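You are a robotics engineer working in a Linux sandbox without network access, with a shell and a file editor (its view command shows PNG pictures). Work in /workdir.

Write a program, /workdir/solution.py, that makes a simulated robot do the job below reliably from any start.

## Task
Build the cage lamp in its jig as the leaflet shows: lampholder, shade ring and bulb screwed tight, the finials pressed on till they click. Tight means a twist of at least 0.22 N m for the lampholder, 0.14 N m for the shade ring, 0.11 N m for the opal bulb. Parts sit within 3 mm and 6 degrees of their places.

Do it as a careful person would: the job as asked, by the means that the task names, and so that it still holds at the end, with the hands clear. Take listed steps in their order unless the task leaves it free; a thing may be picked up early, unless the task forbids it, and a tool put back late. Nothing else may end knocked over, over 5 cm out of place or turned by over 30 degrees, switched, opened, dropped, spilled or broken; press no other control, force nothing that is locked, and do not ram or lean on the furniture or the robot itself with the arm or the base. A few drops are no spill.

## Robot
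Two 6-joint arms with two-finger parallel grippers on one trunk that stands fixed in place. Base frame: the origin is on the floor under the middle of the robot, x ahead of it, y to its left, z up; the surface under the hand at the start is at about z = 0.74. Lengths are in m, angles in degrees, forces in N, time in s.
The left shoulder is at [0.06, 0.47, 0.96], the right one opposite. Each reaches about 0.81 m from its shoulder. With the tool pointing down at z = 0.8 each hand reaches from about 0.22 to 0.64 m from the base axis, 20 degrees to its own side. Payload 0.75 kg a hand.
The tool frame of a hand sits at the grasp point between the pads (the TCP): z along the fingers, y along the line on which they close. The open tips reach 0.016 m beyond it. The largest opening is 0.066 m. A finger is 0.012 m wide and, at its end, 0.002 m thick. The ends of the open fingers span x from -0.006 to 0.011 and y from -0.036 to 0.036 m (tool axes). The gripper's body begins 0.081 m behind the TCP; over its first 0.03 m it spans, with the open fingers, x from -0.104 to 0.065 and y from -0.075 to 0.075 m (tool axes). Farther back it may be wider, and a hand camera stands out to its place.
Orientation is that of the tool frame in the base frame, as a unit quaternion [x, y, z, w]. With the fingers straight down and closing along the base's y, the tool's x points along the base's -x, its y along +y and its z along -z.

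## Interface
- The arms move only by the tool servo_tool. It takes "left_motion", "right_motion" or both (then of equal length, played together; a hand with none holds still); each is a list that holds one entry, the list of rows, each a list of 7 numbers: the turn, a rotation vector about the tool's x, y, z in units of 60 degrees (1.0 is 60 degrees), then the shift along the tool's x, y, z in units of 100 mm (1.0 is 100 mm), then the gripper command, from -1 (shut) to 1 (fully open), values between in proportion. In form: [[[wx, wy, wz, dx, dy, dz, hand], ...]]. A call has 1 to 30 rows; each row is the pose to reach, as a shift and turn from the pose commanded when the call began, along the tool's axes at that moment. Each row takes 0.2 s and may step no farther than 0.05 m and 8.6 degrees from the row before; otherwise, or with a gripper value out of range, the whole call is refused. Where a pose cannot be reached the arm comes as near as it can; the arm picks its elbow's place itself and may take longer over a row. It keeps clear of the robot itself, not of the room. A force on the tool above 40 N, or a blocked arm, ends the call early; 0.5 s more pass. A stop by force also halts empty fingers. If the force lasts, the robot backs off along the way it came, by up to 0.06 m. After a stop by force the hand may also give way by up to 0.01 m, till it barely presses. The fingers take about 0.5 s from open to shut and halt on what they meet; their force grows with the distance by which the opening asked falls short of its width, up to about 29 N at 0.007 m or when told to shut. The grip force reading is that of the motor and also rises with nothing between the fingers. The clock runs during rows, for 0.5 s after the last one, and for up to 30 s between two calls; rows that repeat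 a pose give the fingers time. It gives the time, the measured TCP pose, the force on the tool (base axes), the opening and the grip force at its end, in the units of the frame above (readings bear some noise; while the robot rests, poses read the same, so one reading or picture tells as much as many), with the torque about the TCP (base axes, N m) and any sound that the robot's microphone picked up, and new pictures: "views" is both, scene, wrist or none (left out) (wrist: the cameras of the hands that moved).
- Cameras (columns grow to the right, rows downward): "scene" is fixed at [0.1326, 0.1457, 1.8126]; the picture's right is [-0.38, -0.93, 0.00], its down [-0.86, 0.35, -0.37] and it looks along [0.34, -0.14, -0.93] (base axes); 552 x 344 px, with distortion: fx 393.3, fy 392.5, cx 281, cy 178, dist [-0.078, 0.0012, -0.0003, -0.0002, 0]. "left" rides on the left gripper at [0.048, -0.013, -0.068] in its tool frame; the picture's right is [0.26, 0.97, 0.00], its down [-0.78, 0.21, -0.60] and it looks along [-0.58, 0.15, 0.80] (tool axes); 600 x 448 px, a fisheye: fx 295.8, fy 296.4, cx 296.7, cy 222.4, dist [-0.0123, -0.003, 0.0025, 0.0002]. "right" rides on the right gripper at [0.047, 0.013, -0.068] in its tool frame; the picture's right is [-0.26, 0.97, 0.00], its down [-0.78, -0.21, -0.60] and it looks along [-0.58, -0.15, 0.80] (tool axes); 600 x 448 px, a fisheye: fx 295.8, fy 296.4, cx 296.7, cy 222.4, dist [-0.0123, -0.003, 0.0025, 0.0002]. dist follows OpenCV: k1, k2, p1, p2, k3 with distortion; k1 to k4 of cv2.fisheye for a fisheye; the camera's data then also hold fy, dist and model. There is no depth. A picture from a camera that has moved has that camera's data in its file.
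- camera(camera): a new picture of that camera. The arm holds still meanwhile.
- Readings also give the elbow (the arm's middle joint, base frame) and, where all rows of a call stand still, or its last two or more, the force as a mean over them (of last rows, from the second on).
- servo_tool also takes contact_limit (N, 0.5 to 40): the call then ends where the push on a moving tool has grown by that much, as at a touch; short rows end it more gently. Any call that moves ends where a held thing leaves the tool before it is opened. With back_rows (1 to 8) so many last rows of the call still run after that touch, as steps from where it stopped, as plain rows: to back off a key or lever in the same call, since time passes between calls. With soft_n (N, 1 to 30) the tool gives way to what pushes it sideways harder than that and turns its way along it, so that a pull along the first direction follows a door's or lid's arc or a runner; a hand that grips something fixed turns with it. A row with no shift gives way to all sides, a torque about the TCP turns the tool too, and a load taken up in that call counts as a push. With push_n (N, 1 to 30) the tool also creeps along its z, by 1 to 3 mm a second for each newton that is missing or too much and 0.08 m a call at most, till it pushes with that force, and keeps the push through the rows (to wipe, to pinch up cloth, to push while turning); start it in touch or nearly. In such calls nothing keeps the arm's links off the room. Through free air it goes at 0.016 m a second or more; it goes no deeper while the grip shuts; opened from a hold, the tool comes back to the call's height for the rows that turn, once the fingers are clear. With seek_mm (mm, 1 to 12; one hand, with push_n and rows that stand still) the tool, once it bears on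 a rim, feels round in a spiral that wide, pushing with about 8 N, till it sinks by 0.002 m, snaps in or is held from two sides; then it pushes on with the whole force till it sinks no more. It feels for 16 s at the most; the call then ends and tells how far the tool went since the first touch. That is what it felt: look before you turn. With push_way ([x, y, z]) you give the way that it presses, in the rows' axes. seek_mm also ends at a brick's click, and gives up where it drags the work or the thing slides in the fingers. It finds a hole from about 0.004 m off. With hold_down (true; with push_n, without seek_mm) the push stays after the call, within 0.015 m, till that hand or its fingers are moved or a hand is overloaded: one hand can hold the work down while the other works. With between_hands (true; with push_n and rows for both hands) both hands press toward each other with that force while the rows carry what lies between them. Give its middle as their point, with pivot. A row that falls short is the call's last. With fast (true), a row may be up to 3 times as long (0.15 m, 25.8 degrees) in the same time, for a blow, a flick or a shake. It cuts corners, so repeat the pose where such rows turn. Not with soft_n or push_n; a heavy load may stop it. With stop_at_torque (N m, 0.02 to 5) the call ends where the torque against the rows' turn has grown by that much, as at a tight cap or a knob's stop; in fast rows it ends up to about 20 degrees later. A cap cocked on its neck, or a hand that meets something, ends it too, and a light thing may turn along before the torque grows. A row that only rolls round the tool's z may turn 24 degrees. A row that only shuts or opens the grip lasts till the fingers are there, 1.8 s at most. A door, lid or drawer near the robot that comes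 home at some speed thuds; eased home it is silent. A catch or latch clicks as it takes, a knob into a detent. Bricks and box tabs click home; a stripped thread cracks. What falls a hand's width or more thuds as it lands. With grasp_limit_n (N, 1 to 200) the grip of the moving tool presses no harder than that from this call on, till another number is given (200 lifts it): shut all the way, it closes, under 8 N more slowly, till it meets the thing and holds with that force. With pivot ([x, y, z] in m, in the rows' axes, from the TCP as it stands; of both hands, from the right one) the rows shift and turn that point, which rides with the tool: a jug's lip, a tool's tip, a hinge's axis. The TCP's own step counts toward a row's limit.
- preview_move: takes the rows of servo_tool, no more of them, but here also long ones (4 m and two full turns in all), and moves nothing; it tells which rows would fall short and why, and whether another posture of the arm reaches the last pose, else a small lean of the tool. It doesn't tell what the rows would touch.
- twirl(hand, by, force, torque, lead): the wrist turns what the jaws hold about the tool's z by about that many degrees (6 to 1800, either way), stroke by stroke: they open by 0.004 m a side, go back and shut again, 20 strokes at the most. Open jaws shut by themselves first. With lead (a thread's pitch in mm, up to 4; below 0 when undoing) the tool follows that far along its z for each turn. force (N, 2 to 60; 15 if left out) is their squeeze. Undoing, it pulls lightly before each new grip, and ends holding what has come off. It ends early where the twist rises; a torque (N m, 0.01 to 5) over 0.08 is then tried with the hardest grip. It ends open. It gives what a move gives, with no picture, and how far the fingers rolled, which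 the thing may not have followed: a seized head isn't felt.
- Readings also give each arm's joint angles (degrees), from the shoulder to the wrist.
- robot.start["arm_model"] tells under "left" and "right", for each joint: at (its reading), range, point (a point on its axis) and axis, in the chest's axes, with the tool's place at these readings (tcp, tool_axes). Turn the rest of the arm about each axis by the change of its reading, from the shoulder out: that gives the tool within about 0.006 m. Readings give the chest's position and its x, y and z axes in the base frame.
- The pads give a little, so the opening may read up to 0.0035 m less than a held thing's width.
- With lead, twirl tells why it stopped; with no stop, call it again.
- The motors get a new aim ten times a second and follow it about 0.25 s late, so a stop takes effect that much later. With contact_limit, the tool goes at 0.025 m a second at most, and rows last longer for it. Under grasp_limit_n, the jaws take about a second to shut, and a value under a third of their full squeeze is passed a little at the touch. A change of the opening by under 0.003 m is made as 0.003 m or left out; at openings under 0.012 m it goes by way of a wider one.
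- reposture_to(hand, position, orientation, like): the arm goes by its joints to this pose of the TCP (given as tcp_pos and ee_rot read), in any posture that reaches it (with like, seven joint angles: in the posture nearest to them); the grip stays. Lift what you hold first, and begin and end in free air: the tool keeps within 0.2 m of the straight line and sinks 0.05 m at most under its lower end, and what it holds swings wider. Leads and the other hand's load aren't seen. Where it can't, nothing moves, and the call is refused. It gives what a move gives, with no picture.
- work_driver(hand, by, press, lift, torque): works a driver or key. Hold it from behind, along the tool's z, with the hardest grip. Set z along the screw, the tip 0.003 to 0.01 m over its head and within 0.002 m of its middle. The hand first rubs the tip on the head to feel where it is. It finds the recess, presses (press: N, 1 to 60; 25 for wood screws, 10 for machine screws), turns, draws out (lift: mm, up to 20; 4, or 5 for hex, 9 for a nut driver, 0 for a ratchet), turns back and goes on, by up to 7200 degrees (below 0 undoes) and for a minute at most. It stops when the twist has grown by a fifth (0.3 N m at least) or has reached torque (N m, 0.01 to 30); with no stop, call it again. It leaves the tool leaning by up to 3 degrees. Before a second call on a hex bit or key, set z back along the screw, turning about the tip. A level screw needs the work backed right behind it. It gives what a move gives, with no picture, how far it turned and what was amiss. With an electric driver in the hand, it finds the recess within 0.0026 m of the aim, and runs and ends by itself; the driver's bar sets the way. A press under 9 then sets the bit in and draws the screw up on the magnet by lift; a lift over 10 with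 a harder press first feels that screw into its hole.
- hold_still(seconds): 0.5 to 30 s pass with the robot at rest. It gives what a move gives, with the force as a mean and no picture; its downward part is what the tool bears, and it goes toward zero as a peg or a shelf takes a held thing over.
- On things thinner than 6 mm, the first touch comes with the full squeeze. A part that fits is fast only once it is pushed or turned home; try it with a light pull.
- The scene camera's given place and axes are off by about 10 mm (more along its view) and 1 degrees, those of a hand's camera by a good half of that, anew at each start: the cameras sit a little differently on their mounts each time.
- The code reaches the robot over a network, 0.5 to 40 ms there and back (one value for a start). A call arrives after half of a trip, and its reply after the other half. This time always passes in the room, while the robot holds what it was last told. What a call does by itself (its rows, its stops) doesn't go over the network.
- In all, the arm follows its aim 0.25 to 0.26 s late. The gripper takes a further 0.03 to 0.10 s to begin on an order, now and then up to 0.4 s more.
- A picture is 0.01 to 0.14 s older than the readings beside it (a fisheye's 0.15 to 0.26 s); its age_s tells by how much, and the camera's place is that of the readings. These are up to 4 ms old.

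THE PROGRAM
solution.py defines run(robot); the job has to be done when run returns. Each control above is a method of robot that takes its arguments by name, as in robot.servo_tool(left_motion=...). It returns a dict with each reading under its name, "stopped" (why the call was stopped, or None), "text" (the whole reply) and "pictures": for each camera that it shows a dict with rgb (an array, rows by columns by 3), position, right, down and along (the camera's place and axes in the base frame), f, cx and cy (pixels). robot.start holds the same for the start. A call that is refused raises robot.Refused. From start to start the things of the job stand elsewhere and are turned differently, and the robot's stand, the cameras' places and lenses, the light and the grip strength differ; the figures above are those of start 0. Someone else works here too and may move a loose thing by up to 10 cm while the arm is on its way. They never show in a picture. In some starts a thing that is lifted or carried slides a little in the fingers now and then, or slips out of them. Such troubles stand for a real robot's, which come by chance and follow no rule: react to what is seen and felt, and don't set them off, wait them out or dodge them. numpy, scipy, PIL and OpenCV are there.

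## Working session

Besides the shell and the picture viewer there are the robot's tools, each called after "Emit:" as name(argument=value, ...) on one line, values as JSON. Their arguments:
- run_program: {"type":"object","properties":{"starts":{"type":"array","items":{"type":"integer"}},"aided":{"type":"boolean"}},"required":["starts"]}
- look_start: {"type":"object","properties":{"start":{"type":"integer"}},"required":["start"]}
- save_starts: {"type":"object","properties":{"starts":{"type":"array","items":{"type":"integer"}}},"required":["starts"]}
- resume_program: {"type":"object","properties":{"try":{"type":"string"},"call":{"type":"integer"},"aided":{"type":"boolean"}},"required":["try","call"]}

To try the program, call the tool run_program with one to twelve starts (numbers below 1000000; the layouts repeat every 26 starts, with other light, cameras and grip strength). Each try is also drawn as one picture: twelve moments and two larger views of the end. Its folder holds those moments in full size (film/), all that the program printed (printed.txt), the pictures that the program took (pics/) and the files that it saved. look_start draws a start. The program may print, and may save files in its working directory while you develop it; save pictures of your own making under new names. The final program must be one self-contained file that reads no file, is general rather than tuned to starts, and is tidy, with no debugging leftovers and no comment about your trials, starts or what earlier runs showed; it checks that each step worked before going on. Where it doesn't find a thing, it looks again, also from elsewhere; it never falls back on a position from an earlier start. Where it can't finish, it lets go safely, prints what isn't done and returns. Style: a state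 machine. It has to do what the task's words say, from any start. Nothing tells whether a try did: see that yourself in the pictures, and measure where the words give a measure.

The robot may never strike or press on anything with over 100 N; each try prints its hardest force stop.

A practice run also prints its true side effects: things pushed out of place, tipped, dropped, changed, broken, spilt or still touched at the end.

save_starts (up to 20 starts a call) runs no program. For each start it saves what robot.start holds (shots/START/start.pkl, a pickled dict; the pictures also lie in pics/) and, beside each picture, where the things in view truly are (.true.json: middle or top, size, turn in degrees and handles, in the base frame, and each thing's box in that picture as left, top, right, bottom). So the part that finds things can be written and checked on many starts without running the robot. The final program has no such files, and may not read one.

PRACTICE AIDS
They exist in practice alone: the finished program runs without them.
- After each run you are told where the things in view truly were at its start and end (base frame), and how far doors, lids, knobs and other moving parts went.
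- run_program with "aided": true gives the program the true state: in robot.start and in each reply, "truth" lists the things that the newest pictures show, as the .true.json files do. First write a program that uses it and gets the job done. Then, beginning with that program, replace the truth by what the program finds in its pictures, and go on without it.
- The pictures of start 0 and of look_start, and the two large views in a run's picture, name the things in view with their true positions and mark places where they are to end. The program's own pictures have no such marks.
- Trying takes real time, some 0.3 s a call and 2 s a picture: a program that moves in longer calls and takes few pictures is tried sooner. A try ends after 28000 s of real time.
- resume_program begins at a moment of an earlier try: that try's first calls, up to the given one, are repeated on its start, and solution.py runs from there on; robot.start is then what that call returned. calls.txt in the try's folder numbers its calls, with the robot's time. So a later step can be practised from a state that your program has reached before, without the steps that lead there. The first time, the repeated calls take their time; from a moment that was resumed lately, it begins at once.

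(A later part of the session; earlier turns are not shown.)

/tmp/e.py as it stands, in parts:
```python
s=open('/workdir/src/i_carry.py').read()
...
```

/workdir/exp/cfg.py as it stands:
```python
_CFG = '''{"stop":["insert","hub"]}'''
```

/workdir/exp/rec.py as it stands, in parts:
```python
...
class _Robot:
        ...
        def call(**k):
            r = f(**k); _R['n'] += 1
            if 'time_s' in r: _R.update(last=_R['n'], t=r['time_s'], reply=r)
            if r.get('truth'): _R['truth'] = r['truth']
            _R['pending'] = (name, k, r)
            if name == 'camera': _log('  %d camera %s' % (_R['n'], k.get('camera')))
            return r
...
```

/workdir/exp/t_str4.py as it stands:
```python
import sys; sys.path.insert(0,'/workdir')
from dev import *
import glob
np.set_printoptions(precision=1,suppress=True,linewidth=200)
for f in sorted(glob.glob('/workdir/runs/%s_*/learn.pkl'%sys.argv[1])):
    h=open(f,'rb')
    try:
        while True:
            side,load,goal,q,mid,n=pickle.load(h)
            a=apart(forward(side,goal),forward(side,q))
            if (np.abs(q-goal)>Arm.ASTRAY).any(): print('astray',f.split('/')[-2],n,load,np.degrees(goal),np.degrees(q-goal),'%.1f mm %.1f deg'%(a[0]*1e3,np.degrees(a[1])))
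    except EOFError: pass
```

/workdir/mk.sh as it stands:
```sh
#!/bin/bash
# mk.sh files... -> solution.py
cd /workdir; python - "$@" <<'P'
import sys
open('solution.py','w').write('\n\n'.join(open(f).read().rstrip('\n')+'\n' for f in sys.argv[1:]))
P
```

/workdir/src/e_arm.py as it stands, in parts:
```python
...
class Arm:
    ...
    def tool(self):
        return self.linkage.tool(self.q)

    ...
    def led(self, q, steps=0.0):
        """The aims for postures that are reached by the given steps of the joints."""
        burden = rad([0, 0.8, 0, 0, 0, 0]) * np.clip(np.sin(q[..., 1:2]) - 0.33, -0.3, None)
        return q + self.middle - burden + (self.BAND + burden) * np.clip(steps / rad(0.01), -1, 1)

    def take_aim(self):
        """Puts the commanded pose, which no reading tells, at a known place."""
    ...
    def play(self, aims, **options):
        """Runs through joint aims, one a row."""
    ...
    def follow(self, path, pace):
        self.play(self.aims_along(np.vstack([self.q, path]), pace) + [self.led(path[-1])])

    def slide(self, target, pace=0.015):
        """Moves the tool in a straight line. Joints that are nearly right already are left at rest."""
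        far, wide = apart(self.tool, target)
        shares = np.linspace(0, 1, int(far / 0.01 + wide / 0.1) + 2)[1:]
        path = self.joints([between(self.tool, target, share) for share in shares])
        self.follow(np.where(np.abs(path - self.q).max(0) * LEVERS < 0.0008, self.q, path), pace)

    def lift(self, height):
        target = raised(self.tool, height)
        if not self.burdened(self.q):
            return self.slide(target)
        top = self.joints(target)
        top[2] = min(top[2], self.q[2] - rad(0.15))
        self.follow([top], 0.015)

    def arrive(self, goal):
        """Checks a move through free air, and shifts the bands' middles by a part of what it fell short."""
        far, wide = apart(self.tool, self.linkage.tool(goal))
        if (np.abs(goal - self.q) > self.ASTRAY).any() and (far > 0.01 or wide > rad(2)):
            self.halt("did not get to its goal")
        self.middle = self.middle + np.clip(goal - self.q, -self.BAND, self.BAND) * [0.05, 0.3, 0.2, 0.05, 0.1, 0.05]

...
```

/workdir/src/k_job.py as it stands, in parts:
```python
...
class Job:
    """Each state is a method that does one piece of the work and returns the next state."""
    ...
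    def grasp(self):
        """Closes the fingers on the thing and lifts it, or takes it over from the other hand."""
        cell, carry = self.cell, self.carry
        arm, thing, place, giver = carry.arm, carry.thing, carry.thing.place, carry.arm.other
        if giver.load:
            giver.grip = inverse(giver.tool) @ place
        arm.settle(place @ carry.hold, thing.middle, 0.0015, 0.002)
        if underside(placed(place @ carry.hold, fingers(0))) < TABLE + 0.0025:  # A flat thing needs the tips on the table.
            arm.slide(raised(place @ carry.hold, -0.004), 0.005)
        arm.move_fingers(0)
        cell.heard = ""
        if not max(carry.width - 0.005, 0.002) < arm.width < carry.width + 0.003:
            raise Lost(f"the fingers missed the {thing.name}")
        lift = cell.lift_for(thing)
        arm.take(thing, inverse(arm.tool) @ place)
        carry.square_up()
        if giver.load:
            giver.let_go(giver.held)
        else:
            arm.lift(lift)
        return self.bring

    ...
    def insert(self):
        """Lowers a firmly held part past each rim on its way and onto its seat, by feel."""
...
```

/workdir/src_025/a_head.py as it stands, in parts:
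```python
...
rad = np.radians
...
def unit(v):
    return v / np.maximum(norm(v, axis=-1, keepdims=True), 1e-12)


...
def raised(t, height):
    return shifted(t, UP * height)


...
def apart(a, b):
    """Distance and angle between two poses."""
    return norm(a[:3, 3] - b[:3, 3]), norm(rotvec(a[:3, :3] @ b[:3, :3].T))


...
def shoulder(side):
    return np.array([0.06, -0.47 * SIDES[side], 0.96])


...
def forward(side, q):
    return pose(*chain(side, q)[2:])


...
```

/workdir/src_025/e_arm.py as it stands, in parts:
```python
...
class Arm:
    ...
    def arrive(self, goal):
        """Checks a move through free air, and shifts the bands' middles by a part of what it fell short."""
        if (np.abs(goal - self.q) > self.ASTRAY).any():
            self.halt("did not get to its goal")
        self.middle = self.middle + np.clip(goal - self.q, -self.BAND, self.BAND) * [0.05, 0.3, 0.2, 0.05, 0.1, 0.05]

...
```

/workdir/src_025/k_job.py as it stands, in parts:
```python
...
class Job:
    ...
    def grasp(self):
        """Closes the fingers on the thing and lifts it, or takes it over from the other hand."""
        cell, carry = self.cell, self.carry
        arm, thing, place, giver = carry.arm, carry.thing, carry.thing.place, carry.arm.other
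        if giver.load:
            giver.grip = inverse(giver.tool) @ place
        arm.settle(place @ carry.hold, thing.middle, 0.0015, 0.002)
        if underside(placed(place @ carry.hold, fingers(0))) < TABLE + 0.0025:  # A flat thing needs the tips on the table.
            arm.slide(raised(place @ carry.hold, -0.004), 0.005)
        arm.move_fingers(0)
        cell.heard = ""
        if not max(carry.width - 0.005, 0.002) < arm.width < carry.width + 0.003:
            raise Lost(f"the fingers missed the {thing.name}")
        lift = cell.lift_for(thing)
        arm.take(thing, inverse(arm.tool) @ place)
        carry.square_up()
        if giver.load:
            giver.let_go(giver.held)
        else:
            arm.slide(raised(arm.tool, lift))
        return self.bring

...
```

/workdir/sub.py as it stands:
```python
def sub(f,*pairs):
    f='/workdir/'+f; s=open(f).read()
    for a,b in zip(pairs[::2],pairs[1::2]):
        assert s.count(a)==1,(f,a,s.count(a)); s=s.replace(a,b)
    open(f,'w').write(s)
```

```bash
cd /workdir; for r in runs/028_*; do echo == $r; n=$(grep -n "PLAN hub" $r/log.txt | head -1 | cut -d: -f1); sed -n "$n,\$p" $r/log.txt | sed -E 's/ T\[[^]]*\]//; s/ wall.*//' | cut -c1-150 | head -45; done; python exp/t_str4.py 028; ./mk.sh src/[a-y]_*.py; python -m py_compile solution.py
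```

```text
== runs/028_start136
  PLAN hub right cost 4.7 lean 56>55
FETCH hub (call 93, 240s, cpu 49)
  96 247.6s servo r18  hold[-32.6 -0.1 -37.7][-0.0 0.1 0.0] w46.9 F[2 1 -1] g0  
  97 camera right
  FIT 0097_12_hub 1 hub 0.84/190 d[-0.4 0.4 -0.0][0.0 0.0 0.3] drift [-0.1 0.1 1.1]
GRASP hub (call 96, 248s, cpu 49)
  98 250.8s servo r13  hold[1.6 -0.6 1.4][-0.0 0.4 -0.0] w46.9 F[1 2 -2] g0  
  99 252.2s servo r4  hold[-4.6 -0.4 -3.6][-0.0 -0.4 -0.4] w46.9 F[3 2 -1] g0  
  100 253.7s servo r5  hold[3.0 -0.3 -0.1][-0.0 0.5 -0.2] w46.9 F[4 2 -4] g0  
  101 255.0s servo r4  hold[1.9 -1.1 -0.3][0.2 0.2 -0.1] w46.9 F[3 3 -3] g0  
  102 256.0s servo r1 grasp_limit_n=200  hold[1.6 -0.5 -0.3][0.1 0.3 -0.1] w29.6 F[3 1 1] g33  
  103 257.5s servo r7  seat[195.6 101.9 -54.8][-0.1 1.6 70.0] w29.6 F[4 2 -1] g33 stopped in row 6 (right hand): the force on the tool passed its limi
  104 258.3s repos r  seat[195.2 101.5 -55.6][-0.3 1.7 70.0] w29.6 F[-2 -2 -1] g33  stops so far: 1, the hardest at 40 N
  SETBACK the right arm stopped in row 6 (right hand): the force on the tool passed its limit at 40 N (the readings are from after the stop); the comm
RECOVER hub (call 104, 258s, cpu 49)
REPLAN hub (call 104, 258s, cpu 49)
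BRING hub (call 104, 258s, cpu 49)
  105 264.8s servo l27   w65.9 F[0 -0 -0] g0   stops so far: 1, the hardest at 40 N
  106 266.2s servo r22  seat[194.2 101.5 -55.3][-0.5 1.8 70.4] w29.6 F[5 4 -1] g33 stopped in row 4 (right hand): the force on the tool passed its lim
  107 267.0s repos r  seat[193.9 101.9 -55.5][-0.3 1.8 70.3] w29.6 F[2 2 -2] g33  stops so far: 2, the hardest at 40 N
  SETBACK the right arm stopped in row 4 (right hand): the force on the tool passed its limit at 40 N (the readings are from after the stop); the comm
RECOVER hub (call 107, 267s, cpu 50)
REPLAN hub (call 107, 267s, cpu 50)
BRING hub (call 107, 267s, cpu 50)
  108 269.3s servo r23  seat[193.6 101.5 -55.2][-0.5 1.6 70.3] w29.6 F[4 4 -1] g33 stopped in row 3 (right hand): the force on the tool passed its lim
  109 270.0s repos r  seat[193.4 101.6 -55.6][-0.4 1.7 70.3] w29.6 F[-2 -1 -2] g33  stops so far: 3, the hardest at 40 N
  SETBACK the right arm stopped in row 3 (right hand): the force on the tool passed its limit at 40 N (the readings are from after the stop); the comm
RECOVER hub (call 109, 270s, cpu 51)
REPLAN hub (call 109, 270s, cpu 51)
BRING hub (call 109, 270s, cpu 53)
  110 273.3s servo r22  seat[321.9 203.4 2.5][-2.0 -0.3 -108.4] w29.6 F[-7 -4 2] g33 stopped in row 3 (right hand): the force on the tool passed its l
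  111 274.1s repos r  seat[321.8 203.2 2.3][-2.1 -0.4 -108.5] w29.6 F[-1 0 -2] g33  stops so far: 4, the hardest at 40 N
  SETBACK the right arm stopped in row 3 (right hand): the force on the tool passed its limit at 40 N (the readings are from after the stop); the comm
RECOVER hub (call 111, 274s, cpu 53)
REPLAN hub (call 111, 274s, cpu 53)
BRING hub (call 111, 274s, cpu 54)
  112 276.5s servo r25  seat[193.7 103.0 -52.3][-0.5 1.7 70.7] w29.6 F[-3 -2 0] g33 stopped in row 5 (right hand): the force on the tool passed its li
  113 277.2s repos r  seat[192.8 102.3 -53.6][-0.6 2.1 70.8] w29.6 F[1 0 -2] g33  stops so far: 5, the hardest at 40 N
  SETBACK the right arm stopped in row 5 (right hand): the force on the tool passed its limit at 40 N (the readings are from after the stop); the comm
RECOVER hub (call 113, 277s, cpu 54)
REPLAN hub (call 113, 277s, cpu 54)
BRING hub (call 113, 277s, cpu 55)
  114 279.5s servo r23  seat[193.0 102.7 -52.8][-0.7 1.9 71.1] w29.6 F[4 2 -1] g33 stopped in row 4 (right hand): the force on the tool passed its lim
  115 280.2s repos r  seat[192.0 102.6 -54.1][-0.7 2.3 71.1] w29.6 F[-0 0 -4] g33  stops so far: 6, the hardest at 40 N
  SETBACK the right arm stopped in row 4 (right hand): the force on the tool passed its limit at 40 N (the readings are from after the stop); the comm
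== runs/028_start79
  PLAN hub left cost 2.2 lean 30>29
FETCH hub (call 71, 194s, cpu 48)
  74 197.6s servo l12  hold[2.3 -0.1 -48.5][0.2 0.1 0.0] w46.9 F[-2 1 -3] g0  
  75 camera left
  FIT 0075_9_hub 1 hub 0.83/235 d[-0.4 0.6 0.0][0.0 0.0 0.1] drift [-0.1 0.2 0.6]
GRASP hub (call 74, 198s, cpu 48)
  76 200.9s servo l14  hold[-1.5 0.5 -0.4][0.0 0.0 0.2] w46.9 F[-12 7 0] g0  
  77 201.9s servo l1 grasp_limit_n=200  hold[-1.5 -0.0 -0.9][0.1 0.2 0.1] w30.6 F[-12 8 -0] g33  
  78 203.6s servo l6  seat[106.3 39.8 -29.9][0.4 0.3 -26.8] w30.6 F[7 -5 -5] g33  
BRING hub (call 78, 204s, cpu 48)
  79 208.7s servo r23   w66.0 F[-1 0 -1] g0  
  80 210.2s servo l23  seat[106.8 38.9 -26.7][0.3 0.2 -26.8] w30.6 F[2 -0 -2] g33 stopped in row 4 (left hand): the force on the tool passed its limit
  81 210.9s repos l  seat[105.7 39.8 -25.4][0.4 0.4 -26.9] w30.6 F[-17 12 -1] g33  stops so far: 1, the hardest at 40 N
  SETBACK the left arm stopped in row 4 (left hand): the force on the tool passed its limit at 40 N (the readings are from after the stop); the comman
RECOVER hub (call 81, 211s, cpu 48)
REPLAN hub (call 81, 211s, cpu 48)
BRING hub (call 81, 211s, cpu 49)
  82 212.3s servo l23  seat[104.8 40.9 -29.2][0.7 0.5 -26.8] w30.6 F[-4 2 -1] g33 stopped in row 3 (left hand): the force on the tool passed its limit
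  83 213.1s repos l  seat[102.9 41.9 -30.0][0.8 1.1 -26.8] w30.6 F[-12 7 -2] g33  stops so far: 2, the hardest at 40 N
  SETBACK the left arm stopped in row 3 (left hand): the force on the tool passed its limit at 40 N (the readings are from after the stop); the comman
RECOVER hub (call 83, 213s, cpu 49)
REPLAN hub (call 83, 213s, cpu 49)
BRING hub (call 83, 213s, cpu 49)
  84 214.7s servo l23  seat[102.9 41.5 -28.2][0.8 1.0 -26.8] w30.6 F[-1 2 -1] g33 stopped in row 4 (left hand): the force on the tool passed its limit
  85 215.4s repos l  seat[101.5 42.4 -29.3][0.9 1.4 -26.9] w30.6 F[-5 2 -3] g32  stops so far: 3, the hardest at 40 N
  SETBACK the left arm stopped in row 4 (left hand): the force on the tool passed its limit at 40 N (the readings are from after the stop); the comman
RECOVER hub (call 85, 215s, cpu 49)
REPLAN hub (call 85, 215s, cpu 49)
  SETBACK there is no room to put the hub down
RECOVER hub (call 85, 215s, cpu 49)
REPLAN hub (call 85, 215s, cpu 49)
BRING hub (call 85, 215s, cpu 50)
  86 217.4s servo l23  seat[102.5 42.0 -28.1][0.8 1.0 -26.9] w30.6 F[8 -4 -1] g33 stopped in row 3 (left hand): the force on the tool passed its limit
  87 218.1s repos l  seat[101.0 42.6 -28.8][1.0 1.4 -26.9] w30.6 F[-9 6 -2] g32  stops so far: 4, the hardest at 40 N
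  SETBACK the left arm stopped in row 3 (left hand): the force on the tool passed its limit at 40 N (the readings are from after the stop); the comman
RECOVER hub (call 87, 218s, cpu 50)
REPLAN hub (call 87, 218s, cpu 50)
BRING hub (call 87, 218s, cpu 50)
  88 219.8s servo l23  seat[102.3 42.0 -24.1][0.9 1.1 -26.8] w30.6 F[9 -6 -2] g33 stopped in row 5 (left hand): the force on the tool passed its limit
  89 220.5s repos l  seat[100.3 42.9 -25.1][1.0 1.5 -26.9] w30.6 F[-9 6 -2] g33  stops so far: 5, the hardest at 40 N
  SETBACK the left arm stopped in row 5 (left hand): the force on the tool passed its limit at 40 N (the readings are from after the stop); the comman
RECOVER hub (call 89, 220s, cpu 50)
REPLAN hub (call 89, 220s, cpu 50)
  SETBACK there is no room to put the hub down
RECOVER hub (call 89, 220s, cpu 51)
astray 028_start79 104  [ 12.9  59.4  41.1  74.8  87.  -99.8] [ 0.1 -0.7  1.6 -0.5 -0.3 -0.8] 3.8 mm 0.5 deg
```

```bash
cd /workdir; export OMP_NUM_THREADS=1; cp -r src src_028; cp src_025/f_plan.py src_025/e_arm.py src/; python - <<'E'
from sub import sub
sub('src/e_arm.py',
'''        if (np.abs(goal - self.q) > self.ASTRAY).any():
''','''        far, wide = apart(self.tool, self.linkage.tool(goal))
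        if (np.abs(goal - self.q) > self.ASTRAY).any() and (far > 0.01 or wide > rad(2)):
''')
sub('src/k_job.py','arm.lift(lift)','arm.slide(raised(arm.tool, lift))')
E
diff -r src src_025 | grep -c '^[<>]'; cat > exp/x_hub.py <<'E'
def _experiment(s):
    arm = s.cell.holder; q0 = arm.q.copy(); out = unit((arm.tool[:3, 3] - shoulder(arm.side)) * [1, 1, 0])
    print('q0', np.degrees(q0).round(1), 'middle', np.degrees(arm.middle).round(2))
    def do(tag, f):
        stop = ''
        try: f()
        except Stopped as e: stop = 'STOP ' + str(e)[22:36]
        print(tag, 'dq', np.degrees(arm.q - q0)[1:3].round(2), 'lead', np.degrees(arm.aim - arm.led(arm.q))[1:3].round(2), 'Fr %.0f Fz %.0f' % (arm.force @ out, arm.force[2]), stop)
    def D(a, b): return rad([0, a, b, 0, 0, 0])
    def home():
        for _ in range(2):
            with suppress(Stopped): return arm.follow([q0], 0.015)
    for a, b in [(0, 0), (-1, 0), (-2, 0), (-3, 0), (-3.5, -.5), (-4, -1), (-4.5, -1.5), (-5, -2), (-5.5, -1), (-6, 0), (-6.5, 1), (-7, 2), (-7, 3), (-6, 3)]:
        do('aim %g %g' % (a, b), lambda: arm.play(list(np.linspace(arm.aim, arm.led(q0) + D(a, b), 4)[1:])))
    for a, b, pace in [(-16, 16, 0.004), (-16, 16, 0.009), (-10, -3, 0.008), (-10, -3, 0.02), (-10, 0, 0.005)]:
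        home(); do('follow %g %g at %g' % (a, b, pace), lambda: arm.follow([q0 + D(a, b)], pace))
    for a, b in ((-16, 16), (-28, 24)):
        home(); t = forward(arm.side, arm.led(q0 + D(a, b)))
        r = s.cell.call("reposture_to", hand=arm.side, position=t[:3, 3].tolist(), orientation=Rotation.from_matrix(t[:3, :3]).as_quat().tolist(), like=np.insert(np.degrees(arm.led(q0 + D(a, b))), 2, 0).tolist())
        arm.take_aim(); do('reposture %g %g %s' % (a, b, r['stopped']), lambda: None)
Job.experiment = _experiment
E
./mkdev.sh '{"try":"028_start136","state":["bring"],"enter":"experiment"}' exp/x_hub.py
```

```text
5
```

Emit:
resume_program(try="028_start136", call=104, aided=true)

```text
start 136: the program ran to its end; ended at 330 s after 42 calls; force stops 13, the hardest at 40 N; side effects: cl hub is still touched; picture: runs/029_start136/film.png
truly, at the start (base frame, m): cord grip middle [0.575, -0.345, 0.793], turned -90.0 degrees; lamp collar middle [0.398, 0.053, 0.748], turned -169.0 degrees; slotted hub middle [0.67, -0.049, 0.76], turned 100.0 degrees; brass sleeve middle [0.369, -0.355, 0.765], turned 20.0 degrees; cage rib middle [0.523, 0.265, 0.847], turned 0.0 degrees; cage rib middle [0.523, 0.215, 0.847], turned 0.0 degrees; cage rib middle [0.523, 0.165, 0.847], turned 0.0 degrees; cage rib middle [0.523, 0.115, 0.847], turned 0.0 degrees; cage rib middle [0.523, 0.065, 0.847], turned 0.0 degrees; cage rib middle [0.523, 0.015, 0.847], turned 0.0 degrees; cage hoop middle [0.428, -0.501, 0.754], turned -89.0 degrees; lampholder middle [0.569, -0.398, 0.792], turned -97.0 degrees; shade ring middle [0.575, -0.475, 0.77], turned -90.0 degrees; opal bulb middle [0.544, -0.264, 0.762], turned 157.0 degrees; brass finial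 middle [0.53, -0.058, 0.748], turned -125.0 degrees; brass finial middle [0.275, -0.13, 0.748], turned -150.0 degrees
truly, at the end (base frame, m): slotted hub middle [0.654, -0.059, 0.761], turned 100.0 degrees; brass sleeve middle [0.369, -0.355, 0.765], turned 20.0 degrees; cage rib middle [0.523, 0.265, 0.847], turned 0.0 degrees; cage rib middle [0.523, 0.215, 0.847], turned 0.0 degrees; cage rib middle [0.523, 0.165, 0.847], turned 0.0 degrees; cage rib middle [0.523, 0.115, 0.847], turned 0.0 degrees; cage rib middle [0.523, 0.065, 0.847], turned 0.0 degrees; cage rib middle [0.523, 0.015, 0.847], turned 0.0 degrees; cage hoop middle [0.428, -0.501, 0.754], turned -89.0 degrees; opal bulb middle [0.544, -0.264, 0.762], turned 157.0 degrees; brass finial middle [0.3, 0.03, 0.748], turned 173.0 degrees; brass finial middle [0.505, 0.363, 0.748], turned 63.0 degrees; brass finial middle [0.316, 0.104, 0.748], turned -133.0 degrees; leaflet middle [0.764, -0.462, 0.873], turned -92.0 degrees
resume /workdir/runs/028_start136/ck/0104_33_bring.pkl 258.3 258.3 0.0001732050807568847
q0 [ 33.5  68.8  43.   19.2  18.7 -25. ] middle [ 0.02 -1.06 -0.52  0.03 -0.05  0.05]
aim 0 0 dq [-0.   -0.09] lead [0.   0.09] Fr 7 Fz -4 
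aim -1 0 dq [-0.21  0.32] lead [-0.79 -0.32] Fr 21 Fz -10 
aim -2 0 dq [-0.31  0.28] lead [-1.69 -0.28] Fr 3 Fz -10 
aim -3 0 dq [-0.44  0.41] lead [-2.56 -0.41] Fr 24 Fz -17 
aim -3.5 -0.5 dq [-0.27 -0.72] lead [-3.23  0.22] Fr 13 Fz -17 
aim -4 -1 dq [-0.37 -0.74] lead [-3.63 -0.26] Fr 23 Fz -18 
aim -4.5 -1.5 dq [-0.48 -0.93] lead [-0.12  0.16] Fr -4 Fz -2 STOP in row 3 (righ
aim -5 -2 dq [-0.45 -1.11] lead [-0.2   0.38] Fr -7 Fz -2 STOP in row 3 (righ
aim -5.5 -1 dq [-0.62 -0.82] lead [-0.02 -0.04] Fr -5 Fz -2 STOP in row 3 (righ
aim -6 0 dq [-0.74  0.07] lead [-0.11  0.17] Fr -2 Fz -3 STOP in row 3 (righ
aim -6.5 1 dq [-0.99  1.3 ] lead [-0.09  0.13] Fr 2 Fz -3 STOP in row 3 (righ
aim -7 2 dq [-1.16  1.87] lead [-0.03  0.02] Fr 2 Fz -2 STOP in row 3 (righ
aim -7 3 dq [-2.09  3.37] lead [-0.   -0.01] Fr 1 Fz -2 STOP in row 3 (righ
aim -6 3 dq [-2.2   2.98] lead [-3.81  0.02] Fr 24 Fz -20 
follow -16 16 at 0.004 dq [-15.39  15.87] lead [-0.6   0.13] Fr -1 Fz -4 
follow -16 16 at 0.009 dq [-15.38  16.04] lead [-0.62 -0.04] Fr 13 Fz -4 
follow -10 -3 at 0.008 dq [ 0.05 -0.56] lead [ 0.02 -0.06] Fr -0 Fz -3 STOP in row 7 (righ
follow -10 -3 at 0.02 dq [-0.04  0.2 ] lead [-0.13  0.12] Fr 6 Fz -4 STOP in row 4 (righ
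follow -10 0 at 0.005 dq [-1.06 -0.19] lead [-0.1   0.12] Fr -4 Fz -2 STOP in row 11 (rig
reposture -16 16 stopped (right hand): the force on the tool passed its limit at 40 N (the readings are from after the stop); the commanded pose is now the measured one dq [-5.98 10.13] lead [ 0.02 -0.08] Fr 4 Fz -4 
reposture -28 24 stopped (right hand): the force on the tool passed its limit at 40 N (the readings are from after the stop); the commanded pose is now the measured one dq [-3.91  6.53] lead [-0.56 -0.  ] Fr 1 Fz -4 
ended at call 146 time 330 fitted 2
```

```bash
cd /workdir; ls; ls src exp; wc -l src/*; cat mk.sh mkdev.sh; cat exp/x_hub.py
```

```text
__pycache__
ba.py
ba2.py
cal0.pkl
cfg.json
cl.sh
crop.py
dev.py
exp
free.pkl
geo.py
ins.py
kfit.py
lg.sh
m.pkl
mk.sh
mkdev.sh
mock.py
mont.py
pics
probe.pkl
rep.py
runs
shapes_try.py
shots
showfit.py
solution.py
solution_020.py
solution_025.py
src
src_019
src_020
src_022
src_023
src_024
src_025
src_028
src_ctx10a
src_ctx10b
src_ctx14
src_ctx6
src_ctx8
src_ctx9
start0
sub.py
t.py
tab.py
tt.py
tune.py
v
x.pkl
x0.pkl
exp:
base.py
cfg.py
cover.py
cover2.py
df.py
drop_test.py
drops.py
e1.py
e2.py
e3.py
edge.py
fin.py
fin2.py
fin3.py
fuzz.py
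goes.py
goes2.py
hoop_test.py
hp.py
ld.py
lean.py
lean2.py
ly.py
ly2.py
m1.py
m2.py
m3.py
mos.py
pm.sh
push.py
rec.py
s1.py
sf.py
sl.py
slip.py
slip2.py
sup.py
t1.py
t_dbg.py
t_doubt.py
t_far.py
t_fin.py
t_find.py
t_ghost.py
t_hub.py
t_learn.py
t_rib.py
t_ribshape.py
t_s20.py
t_str.py
t_str2.py
t_str3.py
t_str4.py
t_take.py
t_yaw.py
tl.py
topv.py
trunk.py
trunk2.py
trunk3.py
tw.py
x_hub.py
x_screw.py
x_strip.py

src:
a_head.py
b_views.py
c_shapes.py
d_vision.py
e_arm.py
f_plan.py
g_parts.py
h_find.py
i_carry.py
j_cell.py
k_job.py
   164 src/a_head.py
   233 src/b_views.py
   172 src/c_shapes.py
   192 src/d_vision.py
   221 src/e_arm.py
   188 src/f_plan.py
   113 src/g_parts.py
   144 src/h_find.py
   431 src/i_carry.py
   306 src/j_cell.py
   331 src/k_job.py
  2495 total
#!/bin/bash
# mk.sh files... -> solution.py
cd /workdir; python - "$@" <<'P'
import sys
open('solution.py','w').write('\n\n'.join(open(f).read().rstrip('\n')+'\n' for f in sys.argv[1:]))
P
#!/bin/bash
# mkdev.sh 'cfg json' [extra files] -> solution.py with the recorder
cd /workdir; echo "_CFG = '''${1:-{\}}'''" > exp/cfg.py; shift; ./mk.sh src/[a-y]_*.py "$@" exp/cfg.py exp/rec.py; python -m py_compile solution.py
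def _experiment(s):
    arm = s.cell.holder; q0 = arm.q.copy(); out = unit((arm.tool[:3, 3] - shoulder(arm.side)) * [1, 1, 0])
    print('q0', np.degrees(q0).round(1), 'middle', np.degrees(arm.middle).round(2))
    def do(tag, f):
        stop = ''
        try: f()
        except Stopped as e: stop = 'STOP ' + str(e)[22:36]
        print(tag, 'dq', np.degrees(arm.q - q0)[1:3].round(2), 'lead', np.degrees(arm.aim - arm.led(arm.q))[1:3].round(2), 'Fr %.0f Fz %.0f' % (arm.force @ out, arm.force[2]), stop)
    def D(a, b): return rad([0, a, b, 0, 0, 0])
    def home():
        for _ in range(2):
            with suppress(Stopped): return arm.follow([q0], 0.015)
    for a, b in [(0, 0), (-1, 0), (-2, 0), (-3, 0), (-3.5, -.5), (-4, -1), (-4.5, -1.5), (-5, -2), (-5.5, -1), (-6, 0), (-6.5, 1), (-7, 2), (-7, 3), (-6, 3)]:
        do('aim %g %g' % (a, b), lambda: arm.play(list(np.linspace(arm.aim, arm.led(q0) + D(a, b), 4)[1:])))
    for a, b, pace in [(-16, 16, 0.004), (-16, 16, 0.009), (-10, -3, 0.008), (-10, -3, 0.02), (-10, 0, 0.005)]:
        home(); do('follow %g %g at %g' % (a, b, pace), lambda: arm.follow([q0 + D(a, b)], pace))
    for a, b in ((-16, 16), (-28, 24)):
        home(); t = forward(arm.side, arm.led(q0 + D(a, b)))
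        r = s.cell.call("reposture_to", hand=arm.side, position=t[:3, 3].tolist(), orientation=Rotation.from_matrix(t[:3, :3]).as_quat().tolist(), like=np.insert(np.degrees(arm.led(q0 + D(a, b))), 2, 0).tolist())
        arm.take_aim(); do('reposture %g %g %s' % (a, b, r['stopped']), lambda: None)
Job.experiment = _experiment
```

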